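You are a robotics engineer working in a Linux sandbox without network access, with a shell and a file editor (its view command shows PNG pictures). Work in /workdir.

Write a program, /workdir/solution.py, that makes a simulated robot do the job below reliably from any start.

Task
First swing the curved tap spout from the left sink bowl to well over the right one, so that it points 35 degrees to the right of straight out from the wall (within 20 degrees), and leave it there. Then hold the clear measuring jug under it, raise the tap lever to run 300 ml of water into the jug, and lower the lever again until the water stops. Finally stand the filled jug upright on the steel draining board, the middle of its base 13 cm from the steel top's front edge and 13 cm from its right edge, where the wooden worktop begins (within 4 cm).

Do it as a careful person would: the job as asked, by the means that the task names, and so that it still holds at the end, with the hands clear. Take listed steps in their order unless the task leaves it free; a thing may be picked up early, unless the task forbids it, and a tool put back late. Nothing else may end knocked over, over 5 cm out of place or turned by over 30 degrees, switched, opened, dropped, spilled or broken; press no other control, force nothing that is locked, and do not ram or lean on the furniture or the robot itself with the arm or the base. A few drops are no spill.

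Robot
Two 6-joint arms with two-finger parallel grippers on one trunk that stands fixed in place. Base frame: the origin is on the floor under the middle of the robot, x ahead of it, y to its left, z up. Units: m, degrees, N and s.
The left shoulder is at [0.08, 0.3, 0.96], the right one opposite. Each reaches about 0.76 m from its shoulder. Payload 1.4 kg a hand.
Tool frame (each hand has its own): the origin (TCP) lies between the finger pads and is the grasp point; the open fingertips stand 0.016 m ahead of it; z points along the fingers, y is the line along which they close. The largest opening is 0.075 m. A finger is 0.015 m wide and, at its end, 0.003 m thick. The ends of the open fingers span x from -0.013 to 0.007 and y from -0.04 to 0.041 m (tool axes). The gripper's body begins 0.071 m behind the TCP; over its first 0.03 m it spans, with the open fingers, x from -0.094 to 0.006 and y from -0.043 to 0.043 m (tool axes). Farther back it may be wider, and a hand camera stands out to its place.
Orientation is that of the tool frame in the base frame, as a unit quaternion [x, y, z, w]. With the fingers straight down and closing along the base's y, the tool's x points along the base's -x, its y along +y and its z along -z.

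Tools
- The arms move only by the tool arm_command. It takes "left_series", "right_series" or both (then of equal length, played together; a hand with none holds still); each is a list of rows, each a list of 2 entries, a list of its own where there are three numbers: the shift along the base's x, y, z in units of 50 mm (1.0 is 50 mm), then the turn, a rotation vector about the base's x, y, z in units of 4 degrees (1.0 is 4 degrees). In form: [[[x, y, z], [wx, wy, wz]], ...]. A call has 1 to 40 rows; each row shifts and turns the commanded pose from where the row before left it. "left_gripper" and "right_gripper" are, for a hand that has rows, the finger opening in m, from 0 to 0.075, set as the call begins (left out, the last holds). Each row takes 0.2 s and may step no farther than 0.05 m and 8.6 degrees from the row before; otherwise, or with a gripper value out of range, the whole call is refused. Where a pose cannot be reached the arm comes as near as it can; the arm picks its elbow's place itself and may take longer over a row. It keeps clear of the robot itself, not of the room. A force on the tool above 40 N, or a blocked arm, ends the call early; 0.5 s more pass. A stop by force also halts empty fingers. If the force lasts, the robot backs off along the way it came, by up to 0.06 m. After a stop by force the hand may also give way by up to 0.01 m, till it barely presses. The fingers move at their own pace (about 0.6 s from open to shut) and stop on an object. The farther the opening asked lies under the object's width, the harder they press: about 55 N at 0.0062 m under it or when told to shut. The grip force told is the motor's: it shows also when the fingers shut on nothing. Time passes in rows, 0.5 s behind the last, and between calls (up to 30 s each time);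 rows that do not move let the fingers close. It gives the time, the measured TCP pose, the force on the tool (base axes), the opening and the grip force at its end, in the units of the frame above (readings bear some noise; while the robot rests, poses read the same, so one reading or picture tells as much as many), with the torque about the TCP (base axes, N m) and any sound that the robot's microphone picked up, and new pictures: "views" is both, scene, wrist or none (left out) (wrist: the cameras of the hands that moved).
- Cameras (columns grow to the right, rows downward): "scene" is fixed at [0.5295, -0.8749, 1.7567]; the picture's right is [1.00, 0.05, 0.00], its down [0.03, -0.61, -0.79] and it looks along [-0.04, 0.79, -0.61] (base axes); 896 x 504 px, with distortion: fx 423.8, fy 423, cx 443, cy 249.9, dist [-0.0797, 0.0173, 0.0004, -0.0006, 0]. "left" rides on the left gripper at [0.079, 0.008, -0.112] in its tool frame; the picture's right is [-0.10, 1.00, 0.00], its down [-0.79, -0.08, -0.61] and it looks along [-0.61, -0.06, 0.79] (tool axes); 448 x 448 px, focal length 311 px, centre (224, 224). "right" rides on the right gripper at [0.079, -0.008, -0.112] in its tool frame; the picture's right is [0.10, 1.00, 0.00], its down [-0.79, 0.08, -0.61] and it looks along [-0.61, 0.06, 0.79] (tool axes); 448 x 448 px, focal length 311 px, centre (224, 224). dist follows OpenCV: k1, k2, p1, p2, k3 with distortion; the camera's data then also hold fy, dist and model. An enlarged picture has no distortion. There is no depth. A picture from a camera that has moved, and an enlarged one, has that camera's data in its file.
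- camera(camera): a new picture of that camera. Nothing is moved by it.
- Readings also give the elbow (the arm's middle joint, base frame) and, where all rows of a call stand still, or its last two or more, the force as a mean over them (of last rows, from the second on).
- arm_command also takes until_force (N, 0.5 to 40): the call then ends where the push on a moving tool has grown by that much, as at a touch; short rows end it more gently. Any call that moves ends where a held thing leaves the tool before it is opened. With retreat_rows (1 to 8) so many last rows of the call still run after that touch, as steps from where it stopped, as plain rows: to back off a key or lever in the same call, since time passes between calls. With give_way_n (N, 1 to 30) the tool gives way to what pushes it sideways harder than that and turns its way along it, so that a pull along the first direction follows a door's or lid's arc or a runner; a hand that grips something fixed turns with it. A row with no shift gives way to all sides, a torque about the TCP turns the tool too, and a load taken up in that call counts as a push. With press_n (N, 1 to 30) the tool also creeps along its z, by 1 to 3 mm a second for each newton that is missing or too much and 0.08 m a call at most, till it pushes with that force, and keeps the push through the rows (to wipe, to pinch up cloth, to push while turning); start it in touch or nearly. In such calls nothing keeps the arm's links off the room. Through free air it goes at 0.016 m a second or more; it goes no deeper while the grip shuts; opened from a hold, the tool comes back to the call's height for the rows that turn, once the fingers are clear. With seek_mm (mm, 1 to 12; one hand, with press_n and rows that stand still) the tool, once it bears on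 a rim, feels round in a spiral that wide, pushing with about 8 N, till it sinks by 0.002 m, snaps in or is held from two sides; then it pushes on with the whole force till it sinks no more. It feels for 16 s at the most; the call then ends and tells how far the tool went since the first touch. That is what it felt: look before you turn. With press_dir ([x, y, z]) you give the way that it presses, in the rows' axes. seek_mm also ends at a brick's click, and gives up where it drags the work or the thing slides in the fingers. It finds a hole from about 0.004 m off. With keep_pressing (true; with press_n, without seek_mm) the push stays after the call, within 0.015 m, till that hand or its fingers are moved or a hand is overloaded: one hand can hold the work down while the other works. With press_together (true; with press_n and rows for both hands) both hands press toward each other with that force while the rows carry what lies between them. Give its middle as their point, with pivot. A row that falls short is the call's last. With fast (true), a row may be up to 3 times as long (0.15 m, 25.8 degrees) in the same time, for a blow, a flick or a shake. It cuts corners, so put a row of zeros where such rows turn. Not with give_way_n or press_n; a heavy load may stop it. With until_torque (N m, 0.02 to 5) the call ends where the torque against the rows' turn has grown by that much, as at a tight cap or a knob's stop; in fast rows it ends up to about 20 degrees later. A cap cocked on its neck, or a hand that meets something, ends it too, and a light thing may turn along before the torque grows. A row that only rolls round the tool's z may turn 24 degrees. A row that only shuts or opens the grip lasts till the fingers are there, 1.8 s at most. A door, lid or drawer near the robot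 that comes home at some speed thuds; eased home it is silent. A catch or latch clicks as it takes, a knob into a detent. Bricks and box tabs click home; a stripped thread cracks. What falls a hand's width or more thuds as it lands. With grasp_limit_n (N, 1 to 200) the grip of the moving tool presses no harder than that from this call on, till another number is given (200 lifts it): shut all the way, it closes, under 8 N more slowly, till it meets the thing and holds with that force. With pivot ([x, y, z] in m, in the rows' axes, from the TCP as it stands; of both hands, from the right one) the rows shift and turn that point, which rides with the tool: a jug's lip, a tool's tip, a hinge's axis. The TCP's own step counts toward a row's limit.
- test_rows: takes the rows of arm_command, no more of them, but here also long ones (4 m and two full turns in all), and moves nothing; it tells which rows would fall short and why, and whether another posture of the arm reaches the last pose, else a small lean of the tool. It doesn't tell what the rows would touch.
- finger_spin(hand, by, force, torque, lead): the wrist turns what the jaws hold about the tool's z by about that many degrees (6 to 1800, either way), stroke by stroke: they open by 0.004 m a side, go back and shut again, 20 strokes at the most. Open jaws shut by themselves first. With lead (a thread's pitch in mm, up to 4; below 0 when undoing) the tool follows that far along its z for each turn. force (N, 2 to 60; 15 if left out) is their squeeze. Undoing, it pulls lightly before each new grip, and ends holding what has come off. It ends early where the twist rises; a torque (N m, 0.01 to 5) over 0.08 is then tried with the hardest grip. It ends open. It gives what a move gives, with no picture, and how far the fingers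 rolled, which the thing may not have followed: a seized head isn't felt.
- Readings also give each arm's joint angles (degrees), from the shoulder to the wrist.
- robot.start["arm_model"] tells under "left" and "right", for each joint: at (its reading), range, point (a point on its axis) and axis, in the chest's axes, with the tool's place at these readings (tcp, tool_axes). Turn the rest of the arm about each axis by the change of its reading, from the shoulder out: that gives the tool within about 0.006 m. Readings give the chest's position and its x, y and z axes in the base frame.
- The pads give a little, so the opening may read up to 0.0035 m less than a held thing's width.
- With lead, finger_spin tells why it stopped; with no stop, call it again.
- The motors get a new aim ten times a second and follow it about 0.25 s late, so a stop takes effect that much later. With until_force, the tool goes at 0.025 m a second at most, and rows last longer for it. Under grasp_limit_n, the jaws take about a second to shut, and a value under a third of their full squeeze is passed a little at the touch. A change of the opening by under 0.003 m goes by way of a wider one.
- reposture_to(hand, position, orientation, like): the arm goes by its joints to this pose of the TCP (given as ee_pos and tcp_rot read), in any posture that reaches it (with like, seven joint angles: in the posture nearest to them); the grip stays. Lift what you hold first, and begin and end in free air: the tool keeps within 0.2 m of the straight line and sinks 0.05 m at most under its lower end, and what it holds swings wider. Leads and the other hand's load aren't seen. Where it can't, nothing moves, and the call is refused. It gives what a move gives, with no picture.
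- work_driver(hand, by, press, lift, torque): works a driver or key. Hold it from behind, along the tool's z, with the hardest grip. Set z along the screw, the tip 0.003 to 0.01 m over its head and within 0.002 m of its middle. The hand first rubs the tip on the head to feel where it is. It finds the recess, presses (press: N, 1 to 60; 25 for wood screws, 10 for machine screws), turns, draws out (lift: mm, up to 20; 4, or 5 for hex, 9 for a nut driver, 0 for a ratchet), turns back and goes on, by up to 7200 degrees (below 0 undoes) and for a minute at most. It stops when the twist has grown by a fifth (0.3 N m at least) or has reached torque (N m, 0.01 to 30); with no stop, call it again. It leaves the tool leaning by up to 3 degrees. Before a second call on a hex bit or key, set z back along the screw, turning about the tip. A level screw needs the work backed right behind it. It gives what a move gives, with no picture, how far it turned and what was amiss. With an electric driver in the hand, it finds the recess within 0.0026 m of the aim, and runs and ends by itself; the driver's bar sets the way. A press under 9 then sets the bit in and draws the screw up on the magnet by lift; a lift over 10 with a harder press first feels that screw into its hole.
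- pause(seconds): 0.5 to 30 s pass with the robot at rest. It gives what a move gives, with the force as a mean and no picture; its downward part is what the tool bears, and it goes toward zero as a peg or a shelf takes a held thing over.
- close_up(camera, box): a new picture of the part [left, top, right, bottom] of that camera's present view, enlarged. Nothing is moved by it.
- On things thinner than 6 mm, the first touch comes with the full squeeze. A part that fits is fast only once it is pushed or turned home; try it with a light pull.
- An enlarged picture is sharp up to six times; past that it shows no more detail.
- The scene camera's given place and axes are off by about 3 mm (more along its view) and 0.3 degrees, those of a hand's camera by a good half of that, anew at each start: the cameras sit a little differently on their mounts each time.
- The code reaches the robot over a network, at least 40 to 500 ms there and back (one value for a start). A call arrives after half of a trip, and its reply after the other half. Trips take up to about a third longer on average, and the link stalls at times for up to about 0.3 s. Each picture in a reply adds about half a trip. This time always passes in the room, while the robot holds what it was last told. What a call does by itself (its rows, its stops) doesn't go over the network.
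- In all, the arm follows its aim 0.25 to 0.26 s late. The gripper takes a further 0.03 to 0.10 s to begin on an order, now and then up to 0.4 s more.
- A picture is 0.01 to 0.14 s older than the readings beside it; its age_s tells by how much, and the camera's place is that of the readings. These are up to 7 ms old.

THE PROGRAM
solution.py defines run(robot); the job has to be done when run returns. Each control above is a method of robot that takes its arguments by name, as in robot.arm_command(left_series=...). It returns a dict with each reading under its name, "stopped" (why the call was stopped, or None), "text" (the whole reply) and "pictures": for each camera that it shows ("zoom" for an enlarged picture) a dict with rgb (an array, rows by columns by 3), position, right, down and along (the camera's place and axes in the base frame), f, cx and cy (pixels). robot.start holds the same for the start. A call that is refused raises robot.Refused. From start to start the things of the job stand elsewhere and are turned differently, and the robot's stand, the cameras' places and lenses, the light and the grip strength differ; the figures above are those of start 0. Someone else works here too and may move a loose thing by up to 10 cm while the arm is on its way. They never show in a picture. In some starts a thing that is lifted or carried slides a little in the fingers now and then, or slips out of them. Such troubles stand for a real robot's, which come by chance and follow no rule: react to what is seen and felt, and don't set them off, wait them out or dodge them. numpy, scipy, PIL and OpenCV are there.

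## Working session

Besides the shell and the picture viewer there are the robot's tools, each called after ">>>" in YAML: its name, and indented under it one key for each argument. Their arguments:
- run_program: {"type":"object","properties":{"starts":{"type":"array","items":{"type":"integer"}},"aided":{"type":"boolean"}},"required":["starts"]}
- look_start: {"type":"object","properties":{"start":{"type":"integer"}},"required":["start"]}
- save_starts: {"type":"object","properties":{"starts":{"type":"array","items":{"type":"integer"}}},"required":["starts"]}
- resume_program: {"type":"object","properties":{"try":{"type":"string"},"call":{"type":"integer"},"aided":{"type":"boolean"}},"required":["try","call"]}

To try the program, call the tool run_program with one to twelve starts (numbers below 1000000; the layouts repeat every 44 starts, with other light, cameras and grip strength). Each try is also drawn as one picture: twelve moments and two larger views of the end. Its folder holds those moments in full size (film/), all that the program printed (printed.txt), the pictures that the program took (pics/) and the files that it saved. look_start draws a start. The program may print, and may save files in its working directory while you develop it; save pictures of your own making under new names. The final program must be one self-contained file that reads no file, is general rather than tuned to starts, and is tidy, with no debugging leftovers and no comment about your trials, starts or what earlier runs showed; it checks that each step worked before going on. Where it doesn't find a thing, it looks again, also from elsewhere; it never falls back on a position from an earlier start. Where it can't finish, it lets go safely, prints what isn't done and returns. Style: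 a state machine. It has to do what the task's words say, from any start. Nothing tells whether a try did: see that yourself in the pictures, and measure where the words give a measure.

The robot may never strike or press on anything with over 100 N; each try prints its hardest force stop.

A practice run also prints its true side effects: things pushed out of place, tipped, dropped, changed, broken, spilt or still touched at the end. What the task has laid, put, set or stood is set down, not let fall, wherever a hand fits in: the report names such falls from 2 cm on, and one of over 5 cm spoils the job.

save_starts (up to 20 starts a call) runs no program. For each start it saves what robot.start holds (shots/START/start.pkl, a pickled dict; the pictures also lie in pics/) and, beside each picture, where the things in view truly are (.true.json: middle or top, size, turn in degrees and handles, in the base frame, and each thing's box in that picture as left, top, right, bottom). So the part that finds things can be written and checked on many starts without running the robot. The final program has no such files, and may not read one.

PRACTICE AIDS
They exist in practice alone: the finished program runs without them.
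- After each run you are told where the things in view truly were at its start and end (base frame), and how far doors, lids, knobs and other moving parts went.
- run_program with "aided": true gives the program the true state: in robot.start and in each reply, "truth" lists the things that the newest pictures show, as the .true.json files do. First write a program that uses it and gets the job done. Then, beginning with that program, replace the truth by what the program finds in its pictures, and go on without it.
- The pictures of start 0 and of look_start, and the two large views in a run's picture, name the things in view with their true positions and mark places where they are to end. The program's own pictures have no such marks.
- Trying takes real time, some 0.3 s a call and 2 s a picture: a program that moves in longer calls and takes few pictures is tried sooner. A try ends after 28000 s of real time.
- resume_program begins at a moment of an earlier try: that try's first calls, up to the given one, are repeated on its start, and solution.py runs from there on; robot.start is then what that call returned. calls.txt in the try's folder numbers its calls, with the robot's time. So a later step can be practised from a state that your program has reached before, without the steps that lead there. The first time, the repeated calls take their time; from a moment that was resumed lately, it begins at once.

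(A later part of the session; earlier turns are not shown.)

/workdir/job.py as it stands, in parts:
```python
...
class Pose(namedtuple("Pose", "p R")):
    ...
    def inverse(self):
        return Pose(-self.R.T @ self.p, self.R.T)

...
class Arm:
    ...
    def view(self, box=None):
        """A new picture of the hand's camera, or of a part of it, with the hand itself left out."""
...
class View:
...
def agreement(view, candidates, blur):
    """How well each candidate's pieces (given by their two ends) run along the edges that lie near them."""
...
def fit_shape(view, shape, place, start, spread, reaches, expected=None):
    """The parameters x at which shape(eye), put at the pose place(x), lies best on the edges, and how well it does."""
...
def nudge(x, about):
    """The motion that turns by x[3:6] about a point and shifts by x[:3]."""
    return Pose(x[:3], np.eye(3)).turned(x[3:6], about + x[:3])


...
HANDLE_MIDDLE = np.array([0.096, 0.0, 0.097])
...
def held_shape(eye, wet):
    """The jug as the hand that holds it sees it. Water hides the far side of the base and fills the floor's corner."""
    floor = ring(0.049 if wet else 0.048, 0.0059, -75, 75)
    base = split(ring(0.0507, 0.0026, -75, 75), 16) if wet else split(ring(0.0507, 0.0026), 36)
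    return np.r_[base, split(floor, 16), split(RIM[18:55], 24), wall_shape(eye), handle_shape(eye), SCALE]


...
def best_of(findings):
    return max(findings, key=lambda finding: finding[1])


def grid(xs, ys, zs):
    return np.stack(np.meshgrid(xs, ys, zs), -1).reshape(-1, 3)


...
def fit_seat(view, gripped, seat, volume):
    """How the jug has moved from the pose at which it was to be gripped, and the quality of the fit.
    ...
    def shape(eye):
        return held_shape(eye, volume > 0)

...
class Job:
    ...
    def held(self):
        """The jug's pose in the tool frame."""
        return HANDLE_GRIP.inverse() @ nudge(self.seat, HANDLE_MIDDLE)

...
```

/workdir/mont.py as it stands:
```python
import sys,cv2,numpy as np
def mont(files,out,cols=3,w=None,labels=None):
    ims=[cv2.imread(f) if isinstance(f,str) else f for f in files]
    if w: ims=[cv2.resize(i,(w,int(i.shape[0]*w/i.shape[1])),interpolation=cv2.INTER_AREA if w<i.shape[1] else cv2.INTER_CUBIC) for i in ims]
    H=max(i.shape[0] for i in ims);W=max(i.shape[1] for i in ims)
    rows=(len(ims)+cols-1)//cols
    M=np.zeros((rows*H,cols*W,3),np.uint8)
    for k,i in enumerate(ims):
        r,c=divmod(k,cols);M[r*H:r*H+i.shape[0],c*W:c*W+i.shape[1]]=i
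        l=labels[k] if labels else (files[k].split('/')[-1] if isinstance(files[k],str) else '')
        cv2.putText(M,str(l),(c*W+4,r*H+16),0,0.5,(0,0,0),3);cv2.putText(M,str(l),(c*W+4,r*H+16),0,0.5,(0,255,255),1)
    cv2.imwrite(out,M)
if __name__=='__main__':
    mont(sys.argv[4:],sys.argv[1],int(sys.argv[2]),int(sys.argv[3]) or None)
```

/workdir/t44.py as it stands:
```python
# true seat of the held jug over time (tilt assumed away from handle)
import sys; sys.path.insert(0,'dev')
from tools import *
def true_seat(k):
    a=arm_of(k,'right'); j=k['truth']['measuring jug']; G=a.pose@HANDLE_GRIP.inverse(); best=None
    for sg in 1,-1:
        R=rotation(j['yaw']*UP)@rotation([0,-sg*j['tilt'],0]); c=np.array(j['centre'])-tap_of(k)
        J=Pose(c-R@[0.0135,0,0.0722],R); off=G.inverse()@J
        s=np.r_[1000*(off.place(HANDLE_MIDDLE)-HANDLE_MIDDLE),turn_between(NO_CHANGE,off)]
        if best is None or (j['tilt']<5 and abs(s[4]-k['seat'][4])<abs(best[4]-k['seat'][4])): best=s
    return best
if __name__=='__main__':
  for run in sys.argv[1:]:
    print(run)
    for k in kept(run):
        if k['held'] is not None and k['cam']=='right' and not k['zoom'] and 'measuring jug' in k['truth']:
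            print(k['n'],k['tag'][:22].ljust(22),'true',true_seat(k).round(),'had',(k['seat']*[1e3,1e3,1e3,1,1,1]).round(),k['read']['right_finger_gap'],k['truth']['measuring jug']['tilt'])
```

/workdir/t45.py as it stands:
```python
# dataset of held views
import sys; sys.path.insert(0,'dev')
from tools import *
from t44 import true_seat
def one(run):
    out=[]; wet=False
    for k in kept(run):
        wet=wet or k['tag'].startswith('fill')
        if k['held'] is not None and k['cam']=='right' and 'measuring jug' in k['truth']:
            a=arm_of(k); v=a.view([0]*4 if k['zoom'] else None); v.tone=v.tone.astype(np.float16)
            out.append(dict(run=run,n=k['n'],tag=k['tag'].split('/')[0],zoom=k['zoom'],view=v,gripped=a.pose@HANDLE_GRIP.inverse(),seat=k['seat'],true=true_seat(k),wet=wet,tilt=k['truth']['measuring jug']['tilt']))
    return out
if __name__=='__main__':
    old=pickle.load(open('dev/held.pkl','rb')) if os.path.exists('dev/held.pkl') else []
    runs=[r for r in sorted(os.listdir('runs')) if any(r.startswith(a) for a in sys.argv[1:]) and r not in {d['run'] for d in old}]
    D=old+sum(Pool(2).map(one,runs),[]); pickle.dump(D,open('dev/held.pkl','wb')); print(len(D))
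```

>>> run_program:
  starts: [224,225,226,227,228,229,230,231,232,233,234,235]

```text
start 224: the program ran to its end; ended at 229 s after 91 calls; force stops 0; side effects: none; picture: runs/048_start224/film.png
truly, at the start (base frame, m): tap spout middle [0.753, 0.114, 1.173], turned to -45.0 degrees (shut 35.0, open -45.0); measuring jug middle [0.41, -0.476, 0.969], turned -124.0 degrees; steel draining board top [0.515, -0.42, 0.897], turned -90.0 degrees; power button middle [0.331, -0.614, 0.79], slid to -0.0 (shut 0.0, open 0.002)
truly, at the end (base frame, m): tap spout middle [0.747, 0.048, 1.173], turned to 34.2 degrees (shut 35.0, open -45.0); measuring jug middle [0.423, -0.459, 0.969], turned 131.0 degrees; steel draining board top [0.515, -0.42, 0.897], turned -90.0 degrees
truly, parts that move: tap spout turns from 35 (shut) to -45 (open) degrees: -45 at the start, -45 to 34.2 on the way, 34.2 at the end; power button slides from 0 (shut) to 2 (open) mm: -0 at the start, -0 to -0 on the way, -0 at the end; tap lever turns from 0 (shut) to 32 (open) degrees: 0 at the start, 0 to 19.3 on the way, -0 at the end; tap mixer knob turns from 0 (shut) to 60 (open) degrees: 0 at the start, -1.8 to 0 on the way, -1.6 at the end
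Done. Water seen in the jug: 303 ml.

start 225: the program ran to its end; ended at 167 s after 75 calls; force stops 0; side effects: none; picture: runs/048_start225/film.png
truly, at the start (base frame, m): tap spout middle [0.753, 0.114, 1.173], turned to -45.0 degrees (shut 35.0, open -45.0); measuring jug middle [0.44, -0.419, 0.969], turned 137.0 degrees; steel draining board top [0.515, -0.42, 0.897], turned -90.0 degrees; power button middle [0.331, -0.614, 0.79], slid to -0.0 (shut 0.0, open 0.002)
truly, at the end (base frame, m): tap spout middle [0.748, 0.048, 1.173], turned to 35.1 degrees (shut 35.0, open -45.0); measuring jug middle [0.425, -0.459, 0.969], turned 132.0 degrees; steel draining board top [0.515, -0.42, 0.897], turned -90.0 degrees
truly, parts that move: tap spout turns from 35 (shut) to -45 (open) degrees: -45 at the start, -45 to 35.1 on the way, 35.1 at the end; power button slides from 0 (shut) to 2 (open) mm: -0 at the start, -0 to -0 on the way, -0 at the end; tap lever turns from 0 (shut) to 32 (open) degrees: 0 at the start, 0 to 18.8 on the way, -0 at the end; tap mixer knob turns from 0 (shut) to 60 (open) degrees: 0 at the start, -1.8 to 0 on the way, -1.8 at the end
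Done. Water seen in the jug: 299 ml.

start 226: the program ran to its end; ended at 186 s after 76 calls; force stops 0; side effects: none; picture: runs/048_start226/film.png
truly, at the start (base frame, m): tap spout middle [0.753, 0.164, 1.173], turned to -45.0 degrees (shut 35.0, open -45.0); measuring jug middle [0.531, -0.336, 0.969], turned -167.0 degrees; steel draining board top [0.515, -0.37, 0.897], turned -90.0 degrees; power button middle [0.331, -0.564, 0.79], slid to -0.0 (shut 0.0, open 0.002); tap mixer knob middle [0.79, 0.193, 0.96], turned to 0.0 degrees (shut 0.0, open 60.0); tap lever middle [0.79, 0.187, 1.007], turned to 0.0 degrees (shut 0.0, open 32.0); wire drying rack middle [0.675, 0.653, 0.907], turned -90.0 degrees; dish soap bottle middle [0.895, 0.124, 0.984], turned -52.0 degrees; dish soap bottle middle [0.863, 0.064, 0.987], turned -43.0 degrees
truly, at the end (base frame, m): tap spout middle [0.747, 0.099, 1.173], turned to 33.6 degrees (shut 35.0, open -45.0); measuring jug middle [0.425, -0.409, 0.969], turned 141.0 degrees; steel draining board top [0.515, -0.37, 0.897], turned -90.0 degrees
truly, parts that move: tap spout turns from 35 (shut) to -45 (open) degrees: -45 at the start, -45 to 33.6 on the way, 33.6 at the end; power button slides from 0 (shut) to 2 (open) mm: -0 at the start, -0 to -0 on the way, -0 at the end; tap mixer knob turns from 0 (shut) to 60 (open) degrees: 0 at the start, -1.4 to 0 on the way, -1.3 at the end; tap lever turns from 0 (shut) to 32 (open) degrees: 0 at the start, 0 to 18.9 on the way, -0 at the end
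Done. Water seen in the jug: 302 ml.

start 227: the program ran to its end; ended at 165 s after 75 calls; force stops 0; side effects: none; picture: runs/048_start227/film.png
truly, at the start (base frame, m): tap spout middle [0.753, 0.164, 1.173], turned to -45.0 degrees (shut 35.0, open -45.0); measuring jug middle [0.455, -0.401, 0.969], turned -150.0 degrees; steel draining board top [0.515, -0.37, 0.897], turned -90.0 degrees; power button middle [0.331, -0.564, 0.79], slid to -0.0 (shut 0.0, open 0.002)
truly, at the end (base frame, m): tap spout middle [0.748, 0.098, 1.173], turned to 34.9 degrees (shut 35.0, open -45.0); measuring jug middle [0.424, -0.416, 0.969], turned 137.0 degrees; steel draining board top [0.515, -0.37, 0.897], turned -90.0 degrees
truly, parts that move: tap spout turns from 35 (shut) to -45 (open) degrees: -45 at the start, -45 to 34.9 on the way, 34.9 at the end; power button slides from 0 (shut) to 2 (open) mm: -0 at the start, -0 to -0 on the way, -0 at the end; tap lever turns from 0 (shut) to 32 (open) degrees: 0 at the start, 0 to 18.6 on the way, -0 at the end; tap mixer knob turns from 0 (shut) to 60 (open) degrees: 0 at the start, -2 to 0 on the way, -2 at the end
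Done. Water seen in the jug: 295 ml.

start 228: the program ran to its end; ended at 258 s after 125 calls; force stops 0; side effects: none; picture: runs/048_start228/film.png
truly, at the start (base frame, m): tap spout middle [0.753, 0.164, 1.173], turned to -45.0 degrees (shut 35.0, open -45.0); measuring jug middle [0.478, -0.263, 0.969], turned 174.0 degrees; steel draining board top [0.515, -0.37, 0.897], turned -90.0 degrees; power button middle [0.331, -0.564, 0.79], slid to -0.0 (shut 0.0, open 0.002)
truly, at the end (base frame, m): tap spout middle [0.747, 0.098, 1.173], turned to 34.3 degrees (shut 35.0, open -45.0); measuring jug middle [0.427, -0.412, 0.969], turned 140.0 degrees; steel draining board top [0.515, -0.37, 0.897], turned -90.0 degrees
truly, parts that move: tap spout turns from 35 (shut) to -45 (open) degrees: -45 at the start, -45 to 34.3 on the way, 34.3 at the end; power button slides from 0 (shut) to 2 (open) mm: -0 at the start, -0 to -0 on the way, -0 at the end; tap lever turns from 0 (shut) to 32 (open) degrees: 0 at the start, 0 to 18.5 on the way, -0 at the end; tap mixer knob turns from 0 (shut) to 60 (open) degrees: 0 at the start, -3.4 to 0 on the way, -3.4 at the end
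Done. Water seen in the jug: 290 ml.

start 229: the program ran to its end; ended at 210 s after 103 calls; force stops 0; side effects: none; picture: runs/048_start229/film.png
truly, at the start (base frame, m): tap spout middle [0.753, 0.164, 1.173], turned to -45.0 degrees (shut 35.0, open -45.0); measuring jug middle [0.449, -0.376, 0.969], turned 36.0 degrees; steel draining board top [0.515, -0.37, 0.897], turned -90.0 degrees; power button middle [0.331, -0.564, 0.79], slid to -0.0 (shut 0.0, open 0.002)
truly, at the end (base frame, m): tap spout middle [0.748, 0.098, 1.173], turned to 35.2 degrees (shut 35.0, open -45.0); measuring jug middle [0.424, -0.412, 0.969], turned 139.0 degrees; steel draining board top [0.515, -0.37, 0.897], turned -90.0 degrees
truly, parts that move: tap spout turns from 35 (shut) to -45 (open) degrees: -45 at the start, -45 to 35.2 on the way, 35.2 at the end; power button slides from 0 (shut) to 2 (open) mm: -0 at the start, -0 to -0 on the way, -0 at the end; tap lever turns from 0 (shut) to 32 (open) degrees: 0 at the start, 0 to 18.1 on the way, -0 at the end; tap mixer knob turns from 0 (shut) to 60 (open) degrees: 0 at the start, -1.8 to 0 on the way, -1.4 at the end
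Done. Water seen in the jug: 295 ml.

start 230: the program ran to its end; ended at 239 s after 103 calls; force stops 0; side effects: none; picture: runs/048_start230/film.png
truly, at the start (base frame, m): tap spout middle [0.753, 0.164, 1.173], turned to -45.0 degrees (shut 35.0, open -45.0); measuring jug middle [0.488, -0.409, 0.969], turned -4.0 degrees; steel draining board top [0.515, -0.37, 0.897], turned -90.0 degrees; power button middle [0.331, -0.564, 0.79], slid to -0.0 (shut 0.0, open 0.002)
truly, at the end (base frame, m): tap spout middle [0.748, 0.097, 1.173], turned to 35.6 degrees (shut 35.0, open -45.0); measuring jug middle [0.423, -0.412, 0.969], turned 142.0 degrees; steel draining board top [0.515, -0.37, 0.897], turned -90.0 degrees
truly, parts that move: tap spout turns from 35 (shut) to -45 (open) degrees: -45 at the start, -45 to 35.6 on the way, 35.6 at the end; power button slides from 0 (shut) to 2 (open) mm: -0 at the start, -0 to -0 on the way, -0 at the end; tap lever turns from 0 (shut) to 32 (open) degrees: 0 at the start, 0 to 18.7 on the way, -0 at the end; tap mixer knob turns from 0 (shut) to 60 (open) degrees: 0 at the start, -2.9 to 0.1 on the way, -2.8 at the end
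Done. Water seen in the jug: 295 ml.

start 231: the program ran to its end; ended at 193 s after 91 calls; force stops 0; side effects: none; picture: runs/048_start231/film.png
truly, at the start (base frame, m): tap spout middle [0.753, 0.164, 1.173], turned to -45.0 degrees (shut 35.0, open -45.0); measuring jug middle [0.57, -0.323, 0.969], turned 83.0 degrees; steel draining board top [0.515, -0.37, 0.897], turned -90.0 degrees; power button middle [0.331, -0.564, 0.79], slid to -0.0 (shut 0.0, open 0.002)
truly, at the end (base frame, m): tap spout middle [0.748, 0.098, 1.173], turned to 35.1 degrees (shut 35.0, open -45.0); measuring jug middle [0.422, -0.416, 0.969], turned 143.0 degrees; steel draining board top [0.515, -0.37, 0.897], turned -90.0 degrees
truly, parts that move: tap spout turns from 35 (shut) to -45 (open) degrees: -45 at the start, -45 to 35.1 on the way, 35.1 at the end; power button slides from 0 (shut) to 2 (open) mm: -0 at the start, -0 to -0 on the way, -0 at the end; tap lever turns from 0 (shut) to 32 (open) degrees: 0 at the start, 0 to 19.2 on the way, -0 at the end; tap mixer knob turns from 0 (shut) to 60 (open) degrees: 0 at the start, -1.8 to 0 on the way, -1.8 at the end
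Done. Water seen in the jug: 296 ml.

start 232: the program ran to its end; ended at 193 s after 94 calls; force stops 0; side effects: none; picture: runs/048_start232/film.png
truly, at the start (base frame, m): tap spout middle [0.753, 0.364, 1.173], turned to -45.0 degrees (shut 35.0, open -45.0); measuring jug middle [0.378, -0.171, 0.971], turned 99.0 degrees; steel draining board top [0.515, -0.17, 0.897], turned -90.0 degrees; power button middle [0.331, -0.363, 0.79], slid to -0.0 (shut 0.0, open 0.002); tumbler middle [0.52, -0.61, 0.946], turned -90.0 degrees
truly, at the end (base frame, m): tap spout middle [0.748, 0.298, 1.173], turned to 34.8 degrees (shut 35.0, open -45.0); measuring jug middle [0.422, -0.22, 0.969], turned 170.0 degrees; steel draining board top [0.515, -0.17, 0.897], turned -90.0 degrees; tap lever middle [0.791, 0.387, 1.007], turned to -0.0 degrees (shut 0.0, open 32.0)
truly, parts that move: tap spout turns from 35 (shut) to -45 (open) degrees: -45 at the start, -45 to 34.8 on the way, 34.8 at the end; power button slides from 0 (shut) to 2 (open) mm: -0 at the start, -0 to -0 on the way, -0 at the end; tap lever turns from 0 (shut) to 32 (open) degrees: 0 at the start, 0 to 18.3 on the way, -0 at the end; tap mixer knob turns from 0 (shut) to 60 (open) degrees: 0 at the start, -1.1 to 0 on the way, -1 at the end
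Done. Water seen in the jug: 306 ml.

start 233: the program ran to its end; ended at 216 s after 91 calls; force stops 0; side effects: none; picture: runs/048_start233/film.png
truly, at the start (base frame, m): tap spout middle [0.753, 0.164, 1.173], turned to -45.0 degrees (shut 35.0, open -45.0); measuring jug middle [0.476, -0.41, 0.969], turned 67.0 degrees; steel draining board top [0.515, -0.37, 0.897], turned -90.0 degrees; power button middle [0.331, -0.564, 0.79], slid to -0.0 (shut 0.0, open 0.002)
truly, at the end (base frame, m): tap spout middle [0.747, 0.098, 1.173], turned to 34.6 degrees (shut 35.0, open -45.0); measuring jug middle [0.42, -0.415, 0.969], turned 142.0 degrees; steel draining board top [0.515, -0.37, 0.897], turned -90.0 degrees
truly, parts that move: tap spout turns from 35 (shut) to -45 (open) degrees: -45 at the start, -45 to 34.6 on the way, 34.6 at the end; power button slides from 0 (shut) to 2 (open) mm: -0 at the start, -0 to -0 on the way, -0 at the end; tap lever turns from 0 (shut) to 32 (open) degrees: 0 at the start, 0 to 18.1 on the way, -0 at the end; tap mixer knob turns from 0 (shut) to 60 (open) degrees: 0 at the start, -1.2 to 0 on the way, -1.1 at the end
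Done. Water seen in the jug: 299 ml.

start 234: the program ran to its end; ended at 167 s after 76 calls; force stops 0; side effects: none; picture: runs/048_start234/film.png
truly, at the start (base frame, m): tap spout middle [0.753, 0.164, 1.173], turned to -45.0 degrees (shut 35.0, open -45.0); measuring jug middle [0.579, -0.37, 0.969], turned 144.0 degrees; steel draining board top [0.515, -0.37, 0.897], turned -90.0 degrees; power button middle [0.331, -0.564, 0.79], slid to -0.0 (shut 0.0, open 0.002)
truly, at the end (base frame, m): tap spout middle [0.747, 0.098, 1.173], turned to 34.5 degrees (shut 35.0, open -45.0); measuring jug middle [0.427, -0.411, 0.969], turned 138.0 degrees; steel draining board top [0.515, -0.37, 0.897], turned -90.0 degrees
truly, parts that move: tap spout turns from 35 (shut) to -45 (open) degrees: -45 at the start, -45 to 34.5 on the way, 34.5 at the end; power button slides from 0 (shut) to 2 (open) mm: -0 at the start, -0 to -0 on the way, -0 at the end; tap lever turns from 0 (shut) to 32 (open) degrees: 0 at the start, 0 to 18.5 on the way, -0 at the end; tap mixer knob turns from 0 (shut) to 60 (open) degrees: 0 at the start, -1.1 to 0 on the way, -0.8 at the end
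Done. Water seen in the jug: 300 ml.

start 235: the program ran to its end; ended at 193 s after 92 calls; force stops 0; side effects: none; picture: runs/048_start235/film.png
truly, at the start (base frame, m): tap spout middle [0.753, 0.364, 1.173], turned to -45.0 degrees (shut 35.0, open -45.0); measuring jug middle [0.403, -0.216, 0.969], turned -110.0 degrees; steel draining board top [0.515, -0.17, 0.897], turned -90.0 degrees; power button middle [0.331, -0.363, 0.79], slid to -0.0 (shut 0.0, open 0.002); tumbler middle [0.52, -0.61, 0.946], turned -90.0 degrees; mug middle [0.48, -0.77, 0.947], turned 150.0 degrees
truly, at the end (base frame, m): tap spout middle [0.747, 0.299, 1.173], turned to 33.7 degrees (shut 35.0, open -45.0); measuring jug middle [0.425, -0.217, 0.969], turned 170.0 degrees; steel draining board top [0.515, -0.17, 0.897], turned -90.0 degrees; tap lever middle [0.791, 0.387, 1.007], turned to -0.0 degrees (shut 0.0, open 32.0)
truly, parts that move: tap spout turns from 35 (shut) to -45 (open) degrees: -45 at the start, -45 to 33.7 on the way, 33.7 at the end; power button slides from 0 (shut) to 2 (open) mm: -0 at the start, -0 to -0 on the way, -0 at the end; tap lever turns from 0 (shut) to 32 (open) degrees: 0 at the start, 0 to 19.3 on the way, -0 at the end; tap mixer knob turns from 0 (shut) to 60 (open) degrees: 0 at the start, -0.9 to 0.1 on the way, -0.7 at the end
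Done. Water seen in the jug: 295 ml.
```

```bash
cd /workdir; cat > t61.py <<'E'
import sys,glob,cv2,numpy as np,os
r=sys.argv[1]; z=[f for f in sorted(glob.glob(f'runs/{r}/pics/*.png')) if 'right' in f or 'zoom' in f][int(sys.argv[2]):]
ims=[]
for f in z:
    im=cv2.resize(cv2.imread(f),(200,200),interpolation=cv2.INTER_AREA); cv2.putText(im,os.path.basename(f)[:3],(3,195),0,.45,(0,255,255),1); ims.append(im)
while len(ims)%8: ims.append(0*ims[0])
cv2.imwrite('v/a.png',np.vstack([np.hstack(ims[i:i+8]) for i in range(0,len(ims),8)]))
E
cat > cs.sh <<'E'
for r in runs/$1*; do echo -n "${r##*start} "; awk '{printf "%s", ($4=="arm_command")?".":($4=="camera")?"c":($4=="close_up")?"Z":($4=="pause")?"P":"?"}' $r/calls.txt | cut -c17-; echo; done | grep .
E
sh cs.sh '04[678]'; python3 t61.py 048_start228 6
```

```text
200 .Z.cZ.cZ.........cZ.cZ...c.c.c..c..c.c.c....PcZ.PcZ.PcZ....PcZ.c.c.....cZ.
201 .Z.cZ.cZ.cZ.cZ.cZ.........cZ.cZ.........cZ.cZ..c.c.c..c..c.c.c....PcZ.PcZ.PcZ....PcZ.c.c.....cZ.
202 .Z.cZ.cZ..........cZ.cZ...c.c.c..c..c.c.c....PcZ.PcZ.PcZ....PcZ.c.c......cZ.
203 .Z.cZ.cZ.........cZ.cZ.........cZ.cZ..c.c.c....c...c..c.c.c....PcZ.PcZ.PcZ....PcZ.c..c.....cZ.
204 c.Z.cZ.cZ.........cZ.cZ...c.c.c..c..c.c.c.....PcZ.PcZ.PcZ....PcZ.c.c......cZ.
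205 .Z.cZ.cZ..c.c.c...c..c.c.c....PcZ.PcZ.PcZ....PcZ.c.c.....cZ.
206 .Z.cZ.cZ..c.c.c..c..c.c.c....PcZ.PcZ.PcZ....PcZ.c.c.....cZ.
207 .Z.cZ.cZ.cZ.cZ..........cZ.cZ.........cZ.cZ...c.c.c....c...c..c.c.c....PcZ.PcZ.PcZ....PcZ.c.c......cZ.
208 c.Z.cZ.cZ..........cZ.cZ.........cZ.cZ...c.c.c..c..c.c.c....PcZ.PcZ.PcZ....PcZ.c.c.....cZ.
209 .Z.cZ.cZ..........cZ.cZ..c.c.c..c..c.c.c....PcZ.PcZ.PcZ....PcZ.c..c......cZ.
210 .Z.cZ.cZ.........cZ.cZ.cZ..c.c.c...c..c.c.c....PcZ.PcZ.PcZ....PcZ.c.c.....cZ.
211 .Z.cZ.cZ..........cZ.cZ..........cZ.cZ...c.c.c..c..c.c.c.....PcZ.PcZ.PcZ....PcZ.c..c.....cZ.
212 .Z.cZ.cZ.cZ.cZ..........cZ.cZ..........cZ.cZ...c.c.c..c..c.c.c.....PcZ.PcZ.PcZ....PcZ.c.c.....cZ.
213 .Z.cZ.cZ.........cZ.cZ.........cZ.cZ...c.c.c..c..c.c.c.....PcZ.PcZ.PcZ....PcZ.c.c.....cZ.
214 .Z.cZ.cZ..c.c.c..c..c.c.c....PcZ.PcZ.PcZ....PcZ.c.c.....cZ.
215 .Z.cZ.cZ.........cZ.cZ...c.c.c....c..c.c.c....PcZ.PcZ.PcZ....PcZ.c..c.....cZ.
216 .Z.cZ.cZ..........cZ.cZ...c.c.c..c..c.c.c....PcZ.PcZ.PcZ....PcZ.c.c......cZ.
217 .Z.cZ.cZ..........cZ.cZ.cZ...c.c.c...c..c.c.c.....PcZ.PcZ.PcZ....PcZ.c..c......cZ.
218 ...c.Z.cZ.cZ.........cZ.cZ.........cZ.cZ..c.c.c..c..c.c.c....PcZ.PcZ.PcZ....PcZ.c.c.....cZ.
219 
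220 .Z.cZ.cZ..........cZ.cZ...c.c.c..c..c.c.c.....PcZ.PcZ.PcZ....PcZ.c.c.....cZ.
221 .Z.cZ.cZ.........cZ.cZ.........cZ.cZ..c.c.c..c..c.c.c.....c..c.....cZ.
222 .Z.cZ.cZ...c.c.c..c..c.c.c....PcZ.PcZ.PcZ....PcZ.c.c.....cZ.
223 .Z.cZ.cZ.........cZ.cZ...c.c.c..c..c.c.c....PcPc....PcPc.c..c.....cZ.cZ..c.PcZc.c..c..c.c.c...PcZ.PcZ....PcZ.c.c.....cZ.
224 .Z.cZ.cZ.........cZ.cZ...c.c.c..c..c.c.c.....PcZ.PcZ.PcZ....PcZ.c.c.....cZ.
225 .Z.cZ.cZ..c.c.c..c..c.c.c....PcZ.PcZ.PcZ....PcZ.c.c.....cZ.
226 c.Z.cZ.cZ..c.c.c..c..c.c.c....PcZ.PcZ.PcZ....PcZ.c.c.....cZ.
227 .Z.cZ.cZ..c.c.c..c..c.c.c....PcZ.PcZ.PcZ....PcZ.c.c.....cZ.
228 .Z.cZ.cZ...c.c.c..c..c.c.c....PcPc....PcPc.c.c........cZ.cZ..c.PcZc.c..c..c.c.c...PcZ.PcZ.....PcZ.c.c.....cZ.
229 .Z.cZ.cZ.........cZ.cZ.........cZ.cZ..c.c.c..c..c.c.c....PcZ.PcZ.PcZ....PcZ.c.c.....cZ.
230 .Z.cZ.cZ.........cZ.cZ.........cZ.cZ..c.c.c..c..c.c.c....PcZ.PcZ.PcZ....PcZ.c.c.....cZ.
231 .Z.cZ.cZ..........cZ.cZ...c.c.c..c..c.c.c....PcZ.PcZ.PcZ....PcZ.c.c.....cZ.
232 .Z.cZ.cZ.........cZ.cZ..c.c.c..c..c.c.c....PcZ.PcZ.PcZ.PcZ....PcZ.c..c.....cZ.
233 c.Z.cZ.cZ.........cZ.cZ...c.c.c..c..c.c.c....PcZ.PcZ.PcZ....PcZ.c.c.....cZ.
234 .Z.cZ.cZ..c.c.c..c..c.c.c....PcZ.PcZ.PcZ....PcZ.c.c......cZ.
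235 .Z.cZ.cZ.........cZ.cZ..c.c.c..c.c..c.c.c....PcZ.PcZ.PcZ....PcZ.c..c.....cZ.
```

View /workdir/v/a.png

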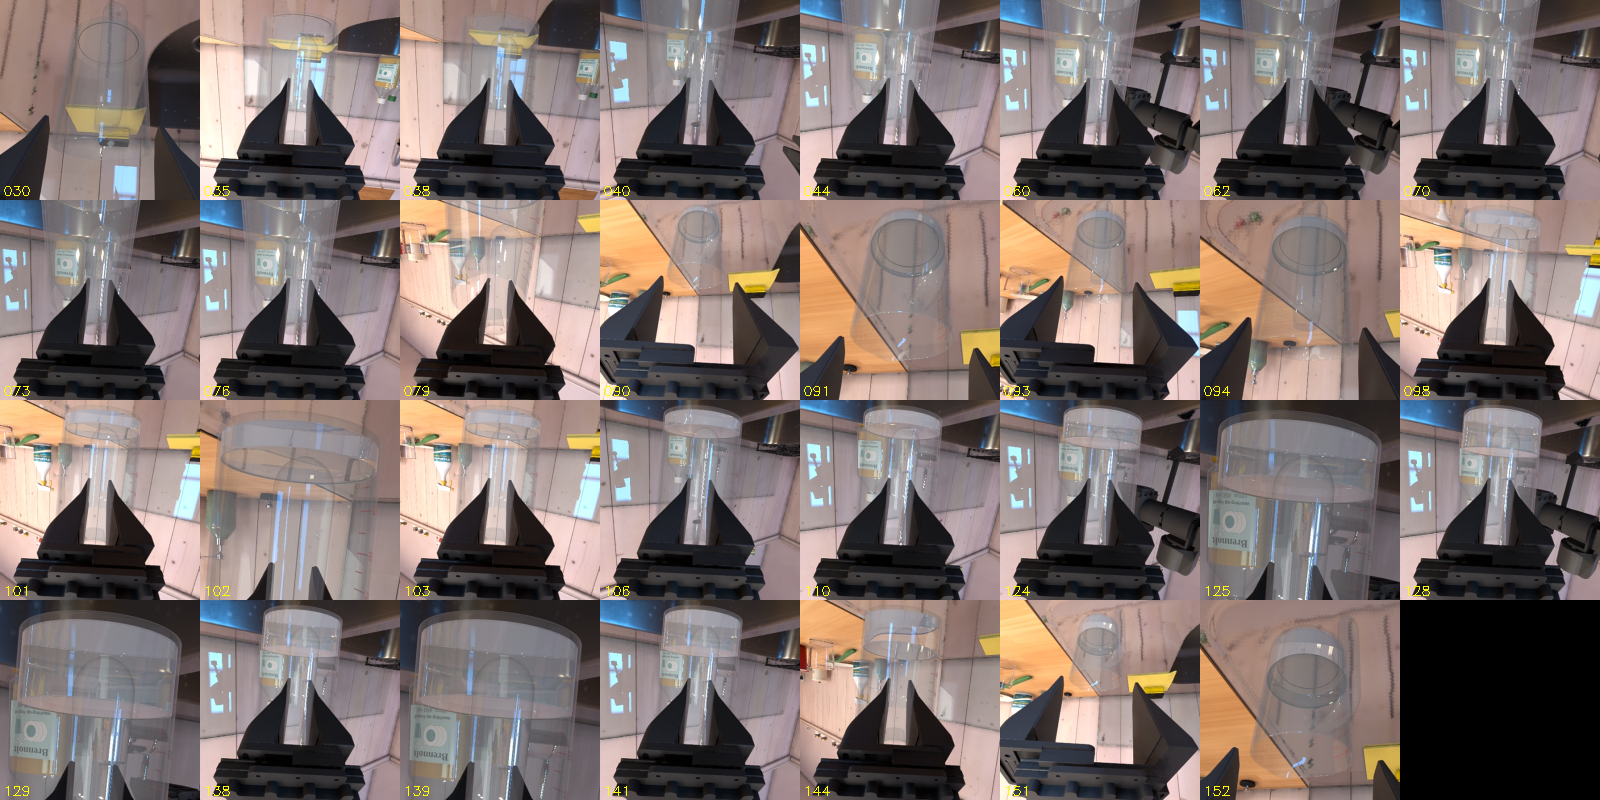

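```bash
cd /workdir && rm dev/held.pkl dev/heldw.pkl; sed -i "s/if k\['held'\] is not None and k\['cam'\]=='right' and/if k['held'] is not None and not k['zoom'] and k['cam']=='right' and/" t45.py; python3 t45.py 045 044 040 037 036 035; cat > t62.py <<'E'
import sys; sys.path.insert(0,'dev')
from tools import *
D=[d for d in pickle.load(open('dev/held.pkl','rb')) if not d['wet']]
S=np.array([1e3,1e3,1e3,1,1,1])
def one(d):
    v=d['view']; v.tone=v.tone.astype(np.float32); g=d['gripped']
    x,q=fit_seat(v,g,d['seat'],0)
    st=d['true']/S*[1,0,1,0,1,1]
    x1,q1=fit_shape(v,lambda e:held_shape(e,False),lambda x:g@nudge(x,HANDLE_MIDDLE),st,np.array([0.0015, 0.0005, 0.002, 0.4, 1.2, 1.5]),(14,5),st*[1,0,1,0,1,.5])
    v.tone=None
    return x*S,q,x1*S,q1
R=Pool(2).map(one,D); np.set_printoptions(precision=0)
for d,(x,q,x1,q1) in zip(D,R):
    t=d['true']
    if q<.145 or t[2]+2*t[4]<-20 or x[2]+2*x[4]<-20: print(d['run'],d['n'],d['tag'][:6],f'fit {q:.2f}',x[[0,2,4]].round(),f'neartrue {q1:.2f}',x1[[0,2,4]].round(),'true',t[[0,2,4]].round(),'had',(d['seat']*S)[[0,2,4]].round())
print(len(D),np.percentile([r[1] for r in R],[0,1,5,10,50])*100)
E
time python3 t62.py
```

```text
588
035_start12 43 hold_u fit 0.14 [ -7. -18.  -7.] neartrue 0.15 [ -6. -14.  -8.] true [ -5. -14.  -9.] had [-4. -6.  1.]
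035_start12 44 stand_ fit 0.15 [ -6. -17.  -7.] neartrue 0.14 [ -6. -13.  -9.] true [ -6. -13.  -9.] had [ -7. -17.  -7.]
035_start12 46 stand_ fit 0.17 [ -6. -16.  -7.] neartrue 0.15 [ -7. -14.  -8.] true [ -7. -13.  -9.] had [ -6. -17.  -7.]
035_start29 31 hold_u fit 0.08 [-3. -8.  3.] neartrue 0.16 [ -9. -15. -12.] true [ -7. -14. -13.] had [-6. -6.  2.]
035_start29 35 hold_u fit 0.13 [ -6. -15. -15.] neartrue 0.15 [ -5. -14. -15.] true [ -6. -13. -16.] had [-6. -6.  2.]
035_start29 36 stand_ fit 0.14 [ -3. -19. -12.] neartrue 0.14 [ -5. -14. -15.] true [ -5. -12. -16.] had [ -4. -19. -12.]
035_start29 39 stand_ fit 0.21 [ -3. -16. -24.] neartrue 0.23 [ -4. -12. -26.] true [ -4. -11. -25.] had [ -3. -19. -12.]
035_start32 60 hold_u fit 0.08 [-3.  3.  0.] neartrue 0.18 [ -6. -10.  -4.] true [-4. -8. -5.] had [-4. -0.  1.]
035_start32 62 hold_u fit 0.18 [ -5. -10.  -7.] neartrue 0.19 [ -6. -10.  -7.] true [ -6. -11.  -8.] had [-4. -0.  1.]
035_start32 63 stand_ fit 0.18 [ -5. -10.  -7.] neartrue 0.18 [ -6. -10.  -7.] true [-6. -9. -8.] had [ -5. -10.  -7.]
035_start32 65 stand_ fit 0.20 [ -5. -11.  -8.] neartrue 0.20 [ -4. -11.  -8.] true [ -1. -12.  -5.] had [ -5. -10.  -7.]
035_start33 50 take_j fit 0.14 [-5. -5.  1.] neartrue 0.13 [-4. -5.  1.] true [-2. -3.  0.] had [-4. -4.  0.]
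035_start33 52 hold_u fit 0.14 [ -6. -16.  -5.] neartrue 0.15 [ -5. -16.  -5.] true [ -3. -15.  -6.] had [-5. -6.  1.]
035_start33 53 stand_ fit 0.15 [ -6. -16.  -5.] neartrue 0.15 [ -6. -15.  -5.] true [ -5. -14.  -6.] had [ -6. -17.  -5.]
035_start33 55 stand_ fit 0.20 [ -3. -21. -18.] neartrue 0.21 [ -3. -19. -18.] true [ -5. -20. -19.] had [ -6. -16.  -5.]
036_start19 57 take_j fit 0.14 [-9. -0.  1.] neartrue 0.14 [-10.  -0.   1.] true [-10.   0.  -0.] had [-4.  1. -0.]
037_start37 55 take_j fit 0.13 [-6. -2.  1.] neartrue 0.13 [-8. -2.  1.] true [-10.  -1.  -0.] had [-4. -2. -0.]
040_start50 29 take_j fit 0.14 [-6. -2.  1.] neartrue 0.14 [-6. -3.  2.] true [-3.  1. -0.] had [-4.  2. -0.]
040_start67 43 take_j fit 0.13 [-10.  -0.   1.] neartrue 0.13 [-11.  -1.   1.] true [-10.   1.  -0.] had [-4.  0. -0.]
044_start49 31 hold_u fit 0.18 [-5. -4. -9.] neartrue 0.20 [-6. -4. -9.] true [ -7.  -5. -11.] had [-3. -4.  2.]
044_start49 33 hold_u fit 0.14 [ -9.  -3. -13.] neartrue 0.15 [ -9.  -3. -13.] true [ -7.  -3. -14.] had [-5. -4. -9.]
044_start49 34 stand_ fit 0.14 [ -9.  -3. -13.] neartrue 0.15 [ -9.  -3. -13.] true [ -8.  -2. -14.] had [ -9.  -3. -13.]
044_start49 36 stand_ fit 0.23 [ -6.  -5. -13.] neartrue 0.22 [ -7.  -2. -14.] true [ -8.   1. -13.] had [ -9.  -3. -13.]
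044_start51 27 take_j fit 0.14 [-6. -2.  2.] neartrue 0.15 [-8. -1.  1.] true [-9. -1.  0.] had [-4. -1.  0.]
045_start49 31 hold_u fit 0.06 [ -5. -25.  -1.] neartrue 0.12 [ -7. -13. -14.] true [ -5. -13. -14.] had [-3. -6.  2.]
045_start49 34 hold_u fit 0.06 [ -5. -26.  -2.] neartrue 0.15 [ -6. -12. -13.] true [ -6. -12. -14.] had [-3. -6.  2.]
045_start59 42 take_j fit 0.13 [-7.  0.  1.] neartrue 0.13 [-9. -0.  1.] true [-8.  0. -0.] had [-4. -1. -0.]
045_start59 44 hold_u fit 0.13 [-9. -0.  1.] neartrue 0.12 [-8. -2.  2.] true [-7. -5.  3.] had [-7. -0.  1.]
045_start64 27 take_j fit 0.14 [-6.  1.  1.] neartrue 0.14 [-8.  0.  1.] true [-10.  -1.   0.] had [-4. -1.  0.]
238 [ 6.  8. 14. 15. 20.]
real	0m47.165s
user	1m29.710s
sys	0m2.246s
```

```bash
cd /workdir && cat > t63.py <<'E'
import sys; sys.path.insert(0,'dev')
from tools import *
S=np.array([1e3,1e3,1e3,1,1,1])
D=[d for d in pickle.load(open('dev/held.pkl','rb')) if not d['wet'] and d['true'][2]+2*d['true'][4]<-17]
def fs(view,gripped,seat,blur,n,tipstep,zstep,xs):
    place=lambda x:gripped@nudge(x,HANDLE_MIDDLE); shape=lambda e:held_shape(e,False)
    def fit_near(start): return fit_shape(view, shape, place, start, np.array([0.0015, 0.0005, 0.002, 0.4, 1.2, 1.5]), (14, 5), start * [1, 0, 1, 0, 1, 0.5])
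    slides, outlines = [], []
    for tip in np.arange(-20, 5, tipstep):
        tipped = seat + [0.0003 * tip, 0, 0, 0, tip, 0]; jug = place(tipped)
        outline = shape(jug.inverse().place(view.camera.p))[:, [0, -1]]
        for shift in grid(xs, 0, np.arange(-0.026, 0.007, zstep)):
            slides.append(tipped + np.r_[shift, 0, 0, 0]); outlines.append(jug.place(outline) + gripped.R @ shift)
    slides, score = np.array(slides), agreement(view, np.array(outlines), blur * view.focal[0]); fits=[]
    for _ in range(n):
        start = slides[np.argmax(score)]
        score[(np.abs(slides - start) < [1, 1, 0.004, 1, 4, 1]).all(1)] = -1
        fits.append(fit_near(start))
    return fits
def one(d):
    v=d['view']; v.tone=v.tone.astype(np.float32); seat=d['seat'] if d['seat'][4]>-1 else np.array([-.004,0,-.005,0,1,0]); o=f"{d['run']} {d['n']} {d['true'][[0,2,4]].round()}"
    for blur,xs in (.007,(-.002,0,.002)),(.004,(-.002,0,.002)),(.012,(-.002,0,.002)),(.007,(-.002,0,.002,.004)):
        F=fs(v,d['gripped'],seat,blur,8,1.5,.0015,xs)
        ok=[i for i,(x,q) in enumerate(F) if q>.11 and abs((x*S-d['true'])@[0,0,1,0,2,0])<8]
        b=best_of(F); o+=f" | {ok[:1]} {b[1]:.2f} {(b[0]*S)[[2,4]].round()}"
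    return o
print('\n'.join(Pool(2).map(one,D)))
E
time python3 t63.py
```

```text
035_start12 43 [ -5. -14.  -9.] | [0] 0.15 [-18.  -7.] | [0] 0.15 [-18.  -7.] | [0] 0.15 [-18.  -7.] | [0] 0.15 [-18.  -7.]
035_start12 44 [ -6. -13.  -9.] | [0] 0.15 [-17.  -7.] | [0] 0.15 [-17.  -7.] | [0] 0.15 [-17.  -7.] | [0] 0.15 [-17.  -7.]
035_start12 46 [ -7. -13.  -9.] | [1] 0.17 [-17.  -7.] | [1] 0.17 [-17.  -7.] | [2] 0.17 [-17.  -7.] | [1] 0.17 [-17.  -7.]
035_start29 31 [ -7. -14. -13.] | [4] 0.16 [-15. -12.] | [4] 0.16 [-15. -12.] | [2] 0.16 [-15. -12.] | [4] 0.16 [-15. -12.]
035_start29 35 [ -6. -13. -16.] | [0] 0.14 [-15. -15.] | [0] 0.14 [-15. -15.] | [1] 0.13 [-15. -15.] | [0] 0.14 [-15. -15.]
035_start29 36 [ -5. -12. -16.] | [2] 0.14 [-15. -15.] | [2] 0.14 [-15. -15.] | [2] 0.14 [-15. -15.] | [2] 0.14 [-15. -15.]
035_start29 39 [ -4. -11. -25.] | [6] 0.18 [-25. -21.] | [6] 0.18 [-25. -21.] | [6] 0.18 [-25. -21.] | [] 0.10 [ -6. -19.]
035_start32 60 [-4. -8. -5.] | [3] 0.19 [-11.  -4.] | [3] 0.18 [-12.  -3.] | [1] 0.19 [-11.  -4.] | [3] 0.19 [-11.  -4.]
035_start32 62 [ -6. -11.  -8.] | [0] 0.19 [-10.  -7.] | [0] 0.19 [-10.  -7.] | [0] 0.19 [-10.  -7.] | [0] 0.19 [-10.  -7.]
035_start32 63 [-6. -9. -8.] | [0] 0.19 [-13.  -6.] | [0] 0.19 [-13.  -6.] | [0] 0.19 [-13.  -6.] | [0] 0.19 [-13.  -6.]
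035_start32 65 [ -1. -12.  -5.] | [0] 0.20 [-11.  -8.] | [0] 0.20 [-12.  -8.] | [0] 0.20 [-11.  -8.] | [0] 0.20 [-11.  -8.]
035_start33 52 [ -3. -15.  -6.] | [1] 0.15 [-16.  -5.] | [2] 0.15 [-16.  -5.] | [0] 0.15 [-16.  -5.] | [1] 0.15 [-16.  -5.]
035_start33 53 [ -5. -14.  -6.] | [1] 0.15 [-16.  -4.] | [2] 0.15 [-16.  -5.] | [0] 0.15 [-16.  -5.] | [1] 0.15 [-16.  -4.]
035_start33 55 [ -5. -20. -19.] | [1] 0.17 [-20. -18.] | [0] 0.17 [-20. -18.] | [4] 0.17 [-23. -17.] | [1] 0.17 [-20. -18.]
044_start49 31 [ -7.  -5. -11.] | [0] 0.19 [-4. -9.] | [0] 0.19 [-4. -9.] | [0] 0.19 [-4. -9.] | [0] 0.19 [-4. -9.]
044_start49 33 [ -7.  -3. -14.] | [0] 0.15 [ -3. -13.] | [0] 0.15 [ -3. -13.] | [0] 0.15 [ -3. -13.] | [0] 0.15 [ -3. -13.]
044_start49 34 [ -8.  -2. -14.] | [0] 0.15 [ -3. -13.] | [0] 0.15 [ -3. -13.] | [0] 0.15 [ -5. -12.] | [0] 0.15 [ -3. -13.]
044_start49 36 [ -8.   1. -13.] | [0] 0.23 [ -5. -13.] | [0] 0.24 [ -5. -13.] | [0] 0.23 [ -5. -13.] | [0] 0.23 [ -5. -13.]
045_start49 31 [ -5. -13. -14.] | [3] 0.14 [-22.  -9.] | [3] 0.13 [ -5. -18.] | [2] 0.14 [-22.  -9.] | [3] 0.14 [-22.  -9.]
045_start49 34 [ -6. -12. -14.] | [] 0.09 [-14.  -7.] | [] 0.09 [-14.  -7.] | [] 0.09 [-14.  -7.] | [] 0.09 [-14.  -7.]
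real	0m21.982s
user	0m39.249s
sys	0m0.452s
```

```bash
cd /workdir; ls; cmp solution.py final.py && echo same; wc -l solution.py src/*.py
```

```text
__pycache__
build.py
cs.sh
dev
ed.py
final.py
geo.py
job.py
job_v1.py
lg.sh
mont.py
pics
runs
shots
sm.py
solution.py
src
src_v1
start0
t1.py
t10.py
t11.py
t12.py
t13.py
t14.py
t15.py
t16.py
t17.py
t18.py
t19.py
t2.py
t20.py
t21.py
t22.py
t23.py
t24.py
t25.py
t26.py
t27.py
t28.py
t29.py
t3.py
t30.py
t31.py
t32.py
t33.py
t34.py
t35.py
t36.py
t37.py
t38.py
t39.py
t4.py
t40.py
t41.py
t42.py
t43.py
t44.py
t45.py
t46.py
t47.py
t48.py
t49.py
t5.py
t50.py
t51.py
t52.py
t53.py
t54.py
t55.py
t56.py
t57.py
t58.py
t59.py
t6.py
t60.py
t61.py
t62.py
t63.py
t7.py
t8.py
t9.py
tab.py
v
same
  1325 solution.py
    68 src/10_geometry.py
   254 src/20_arm.py
   435 src/30_vision.py
   582 src/40_job.py
  2664 total
```

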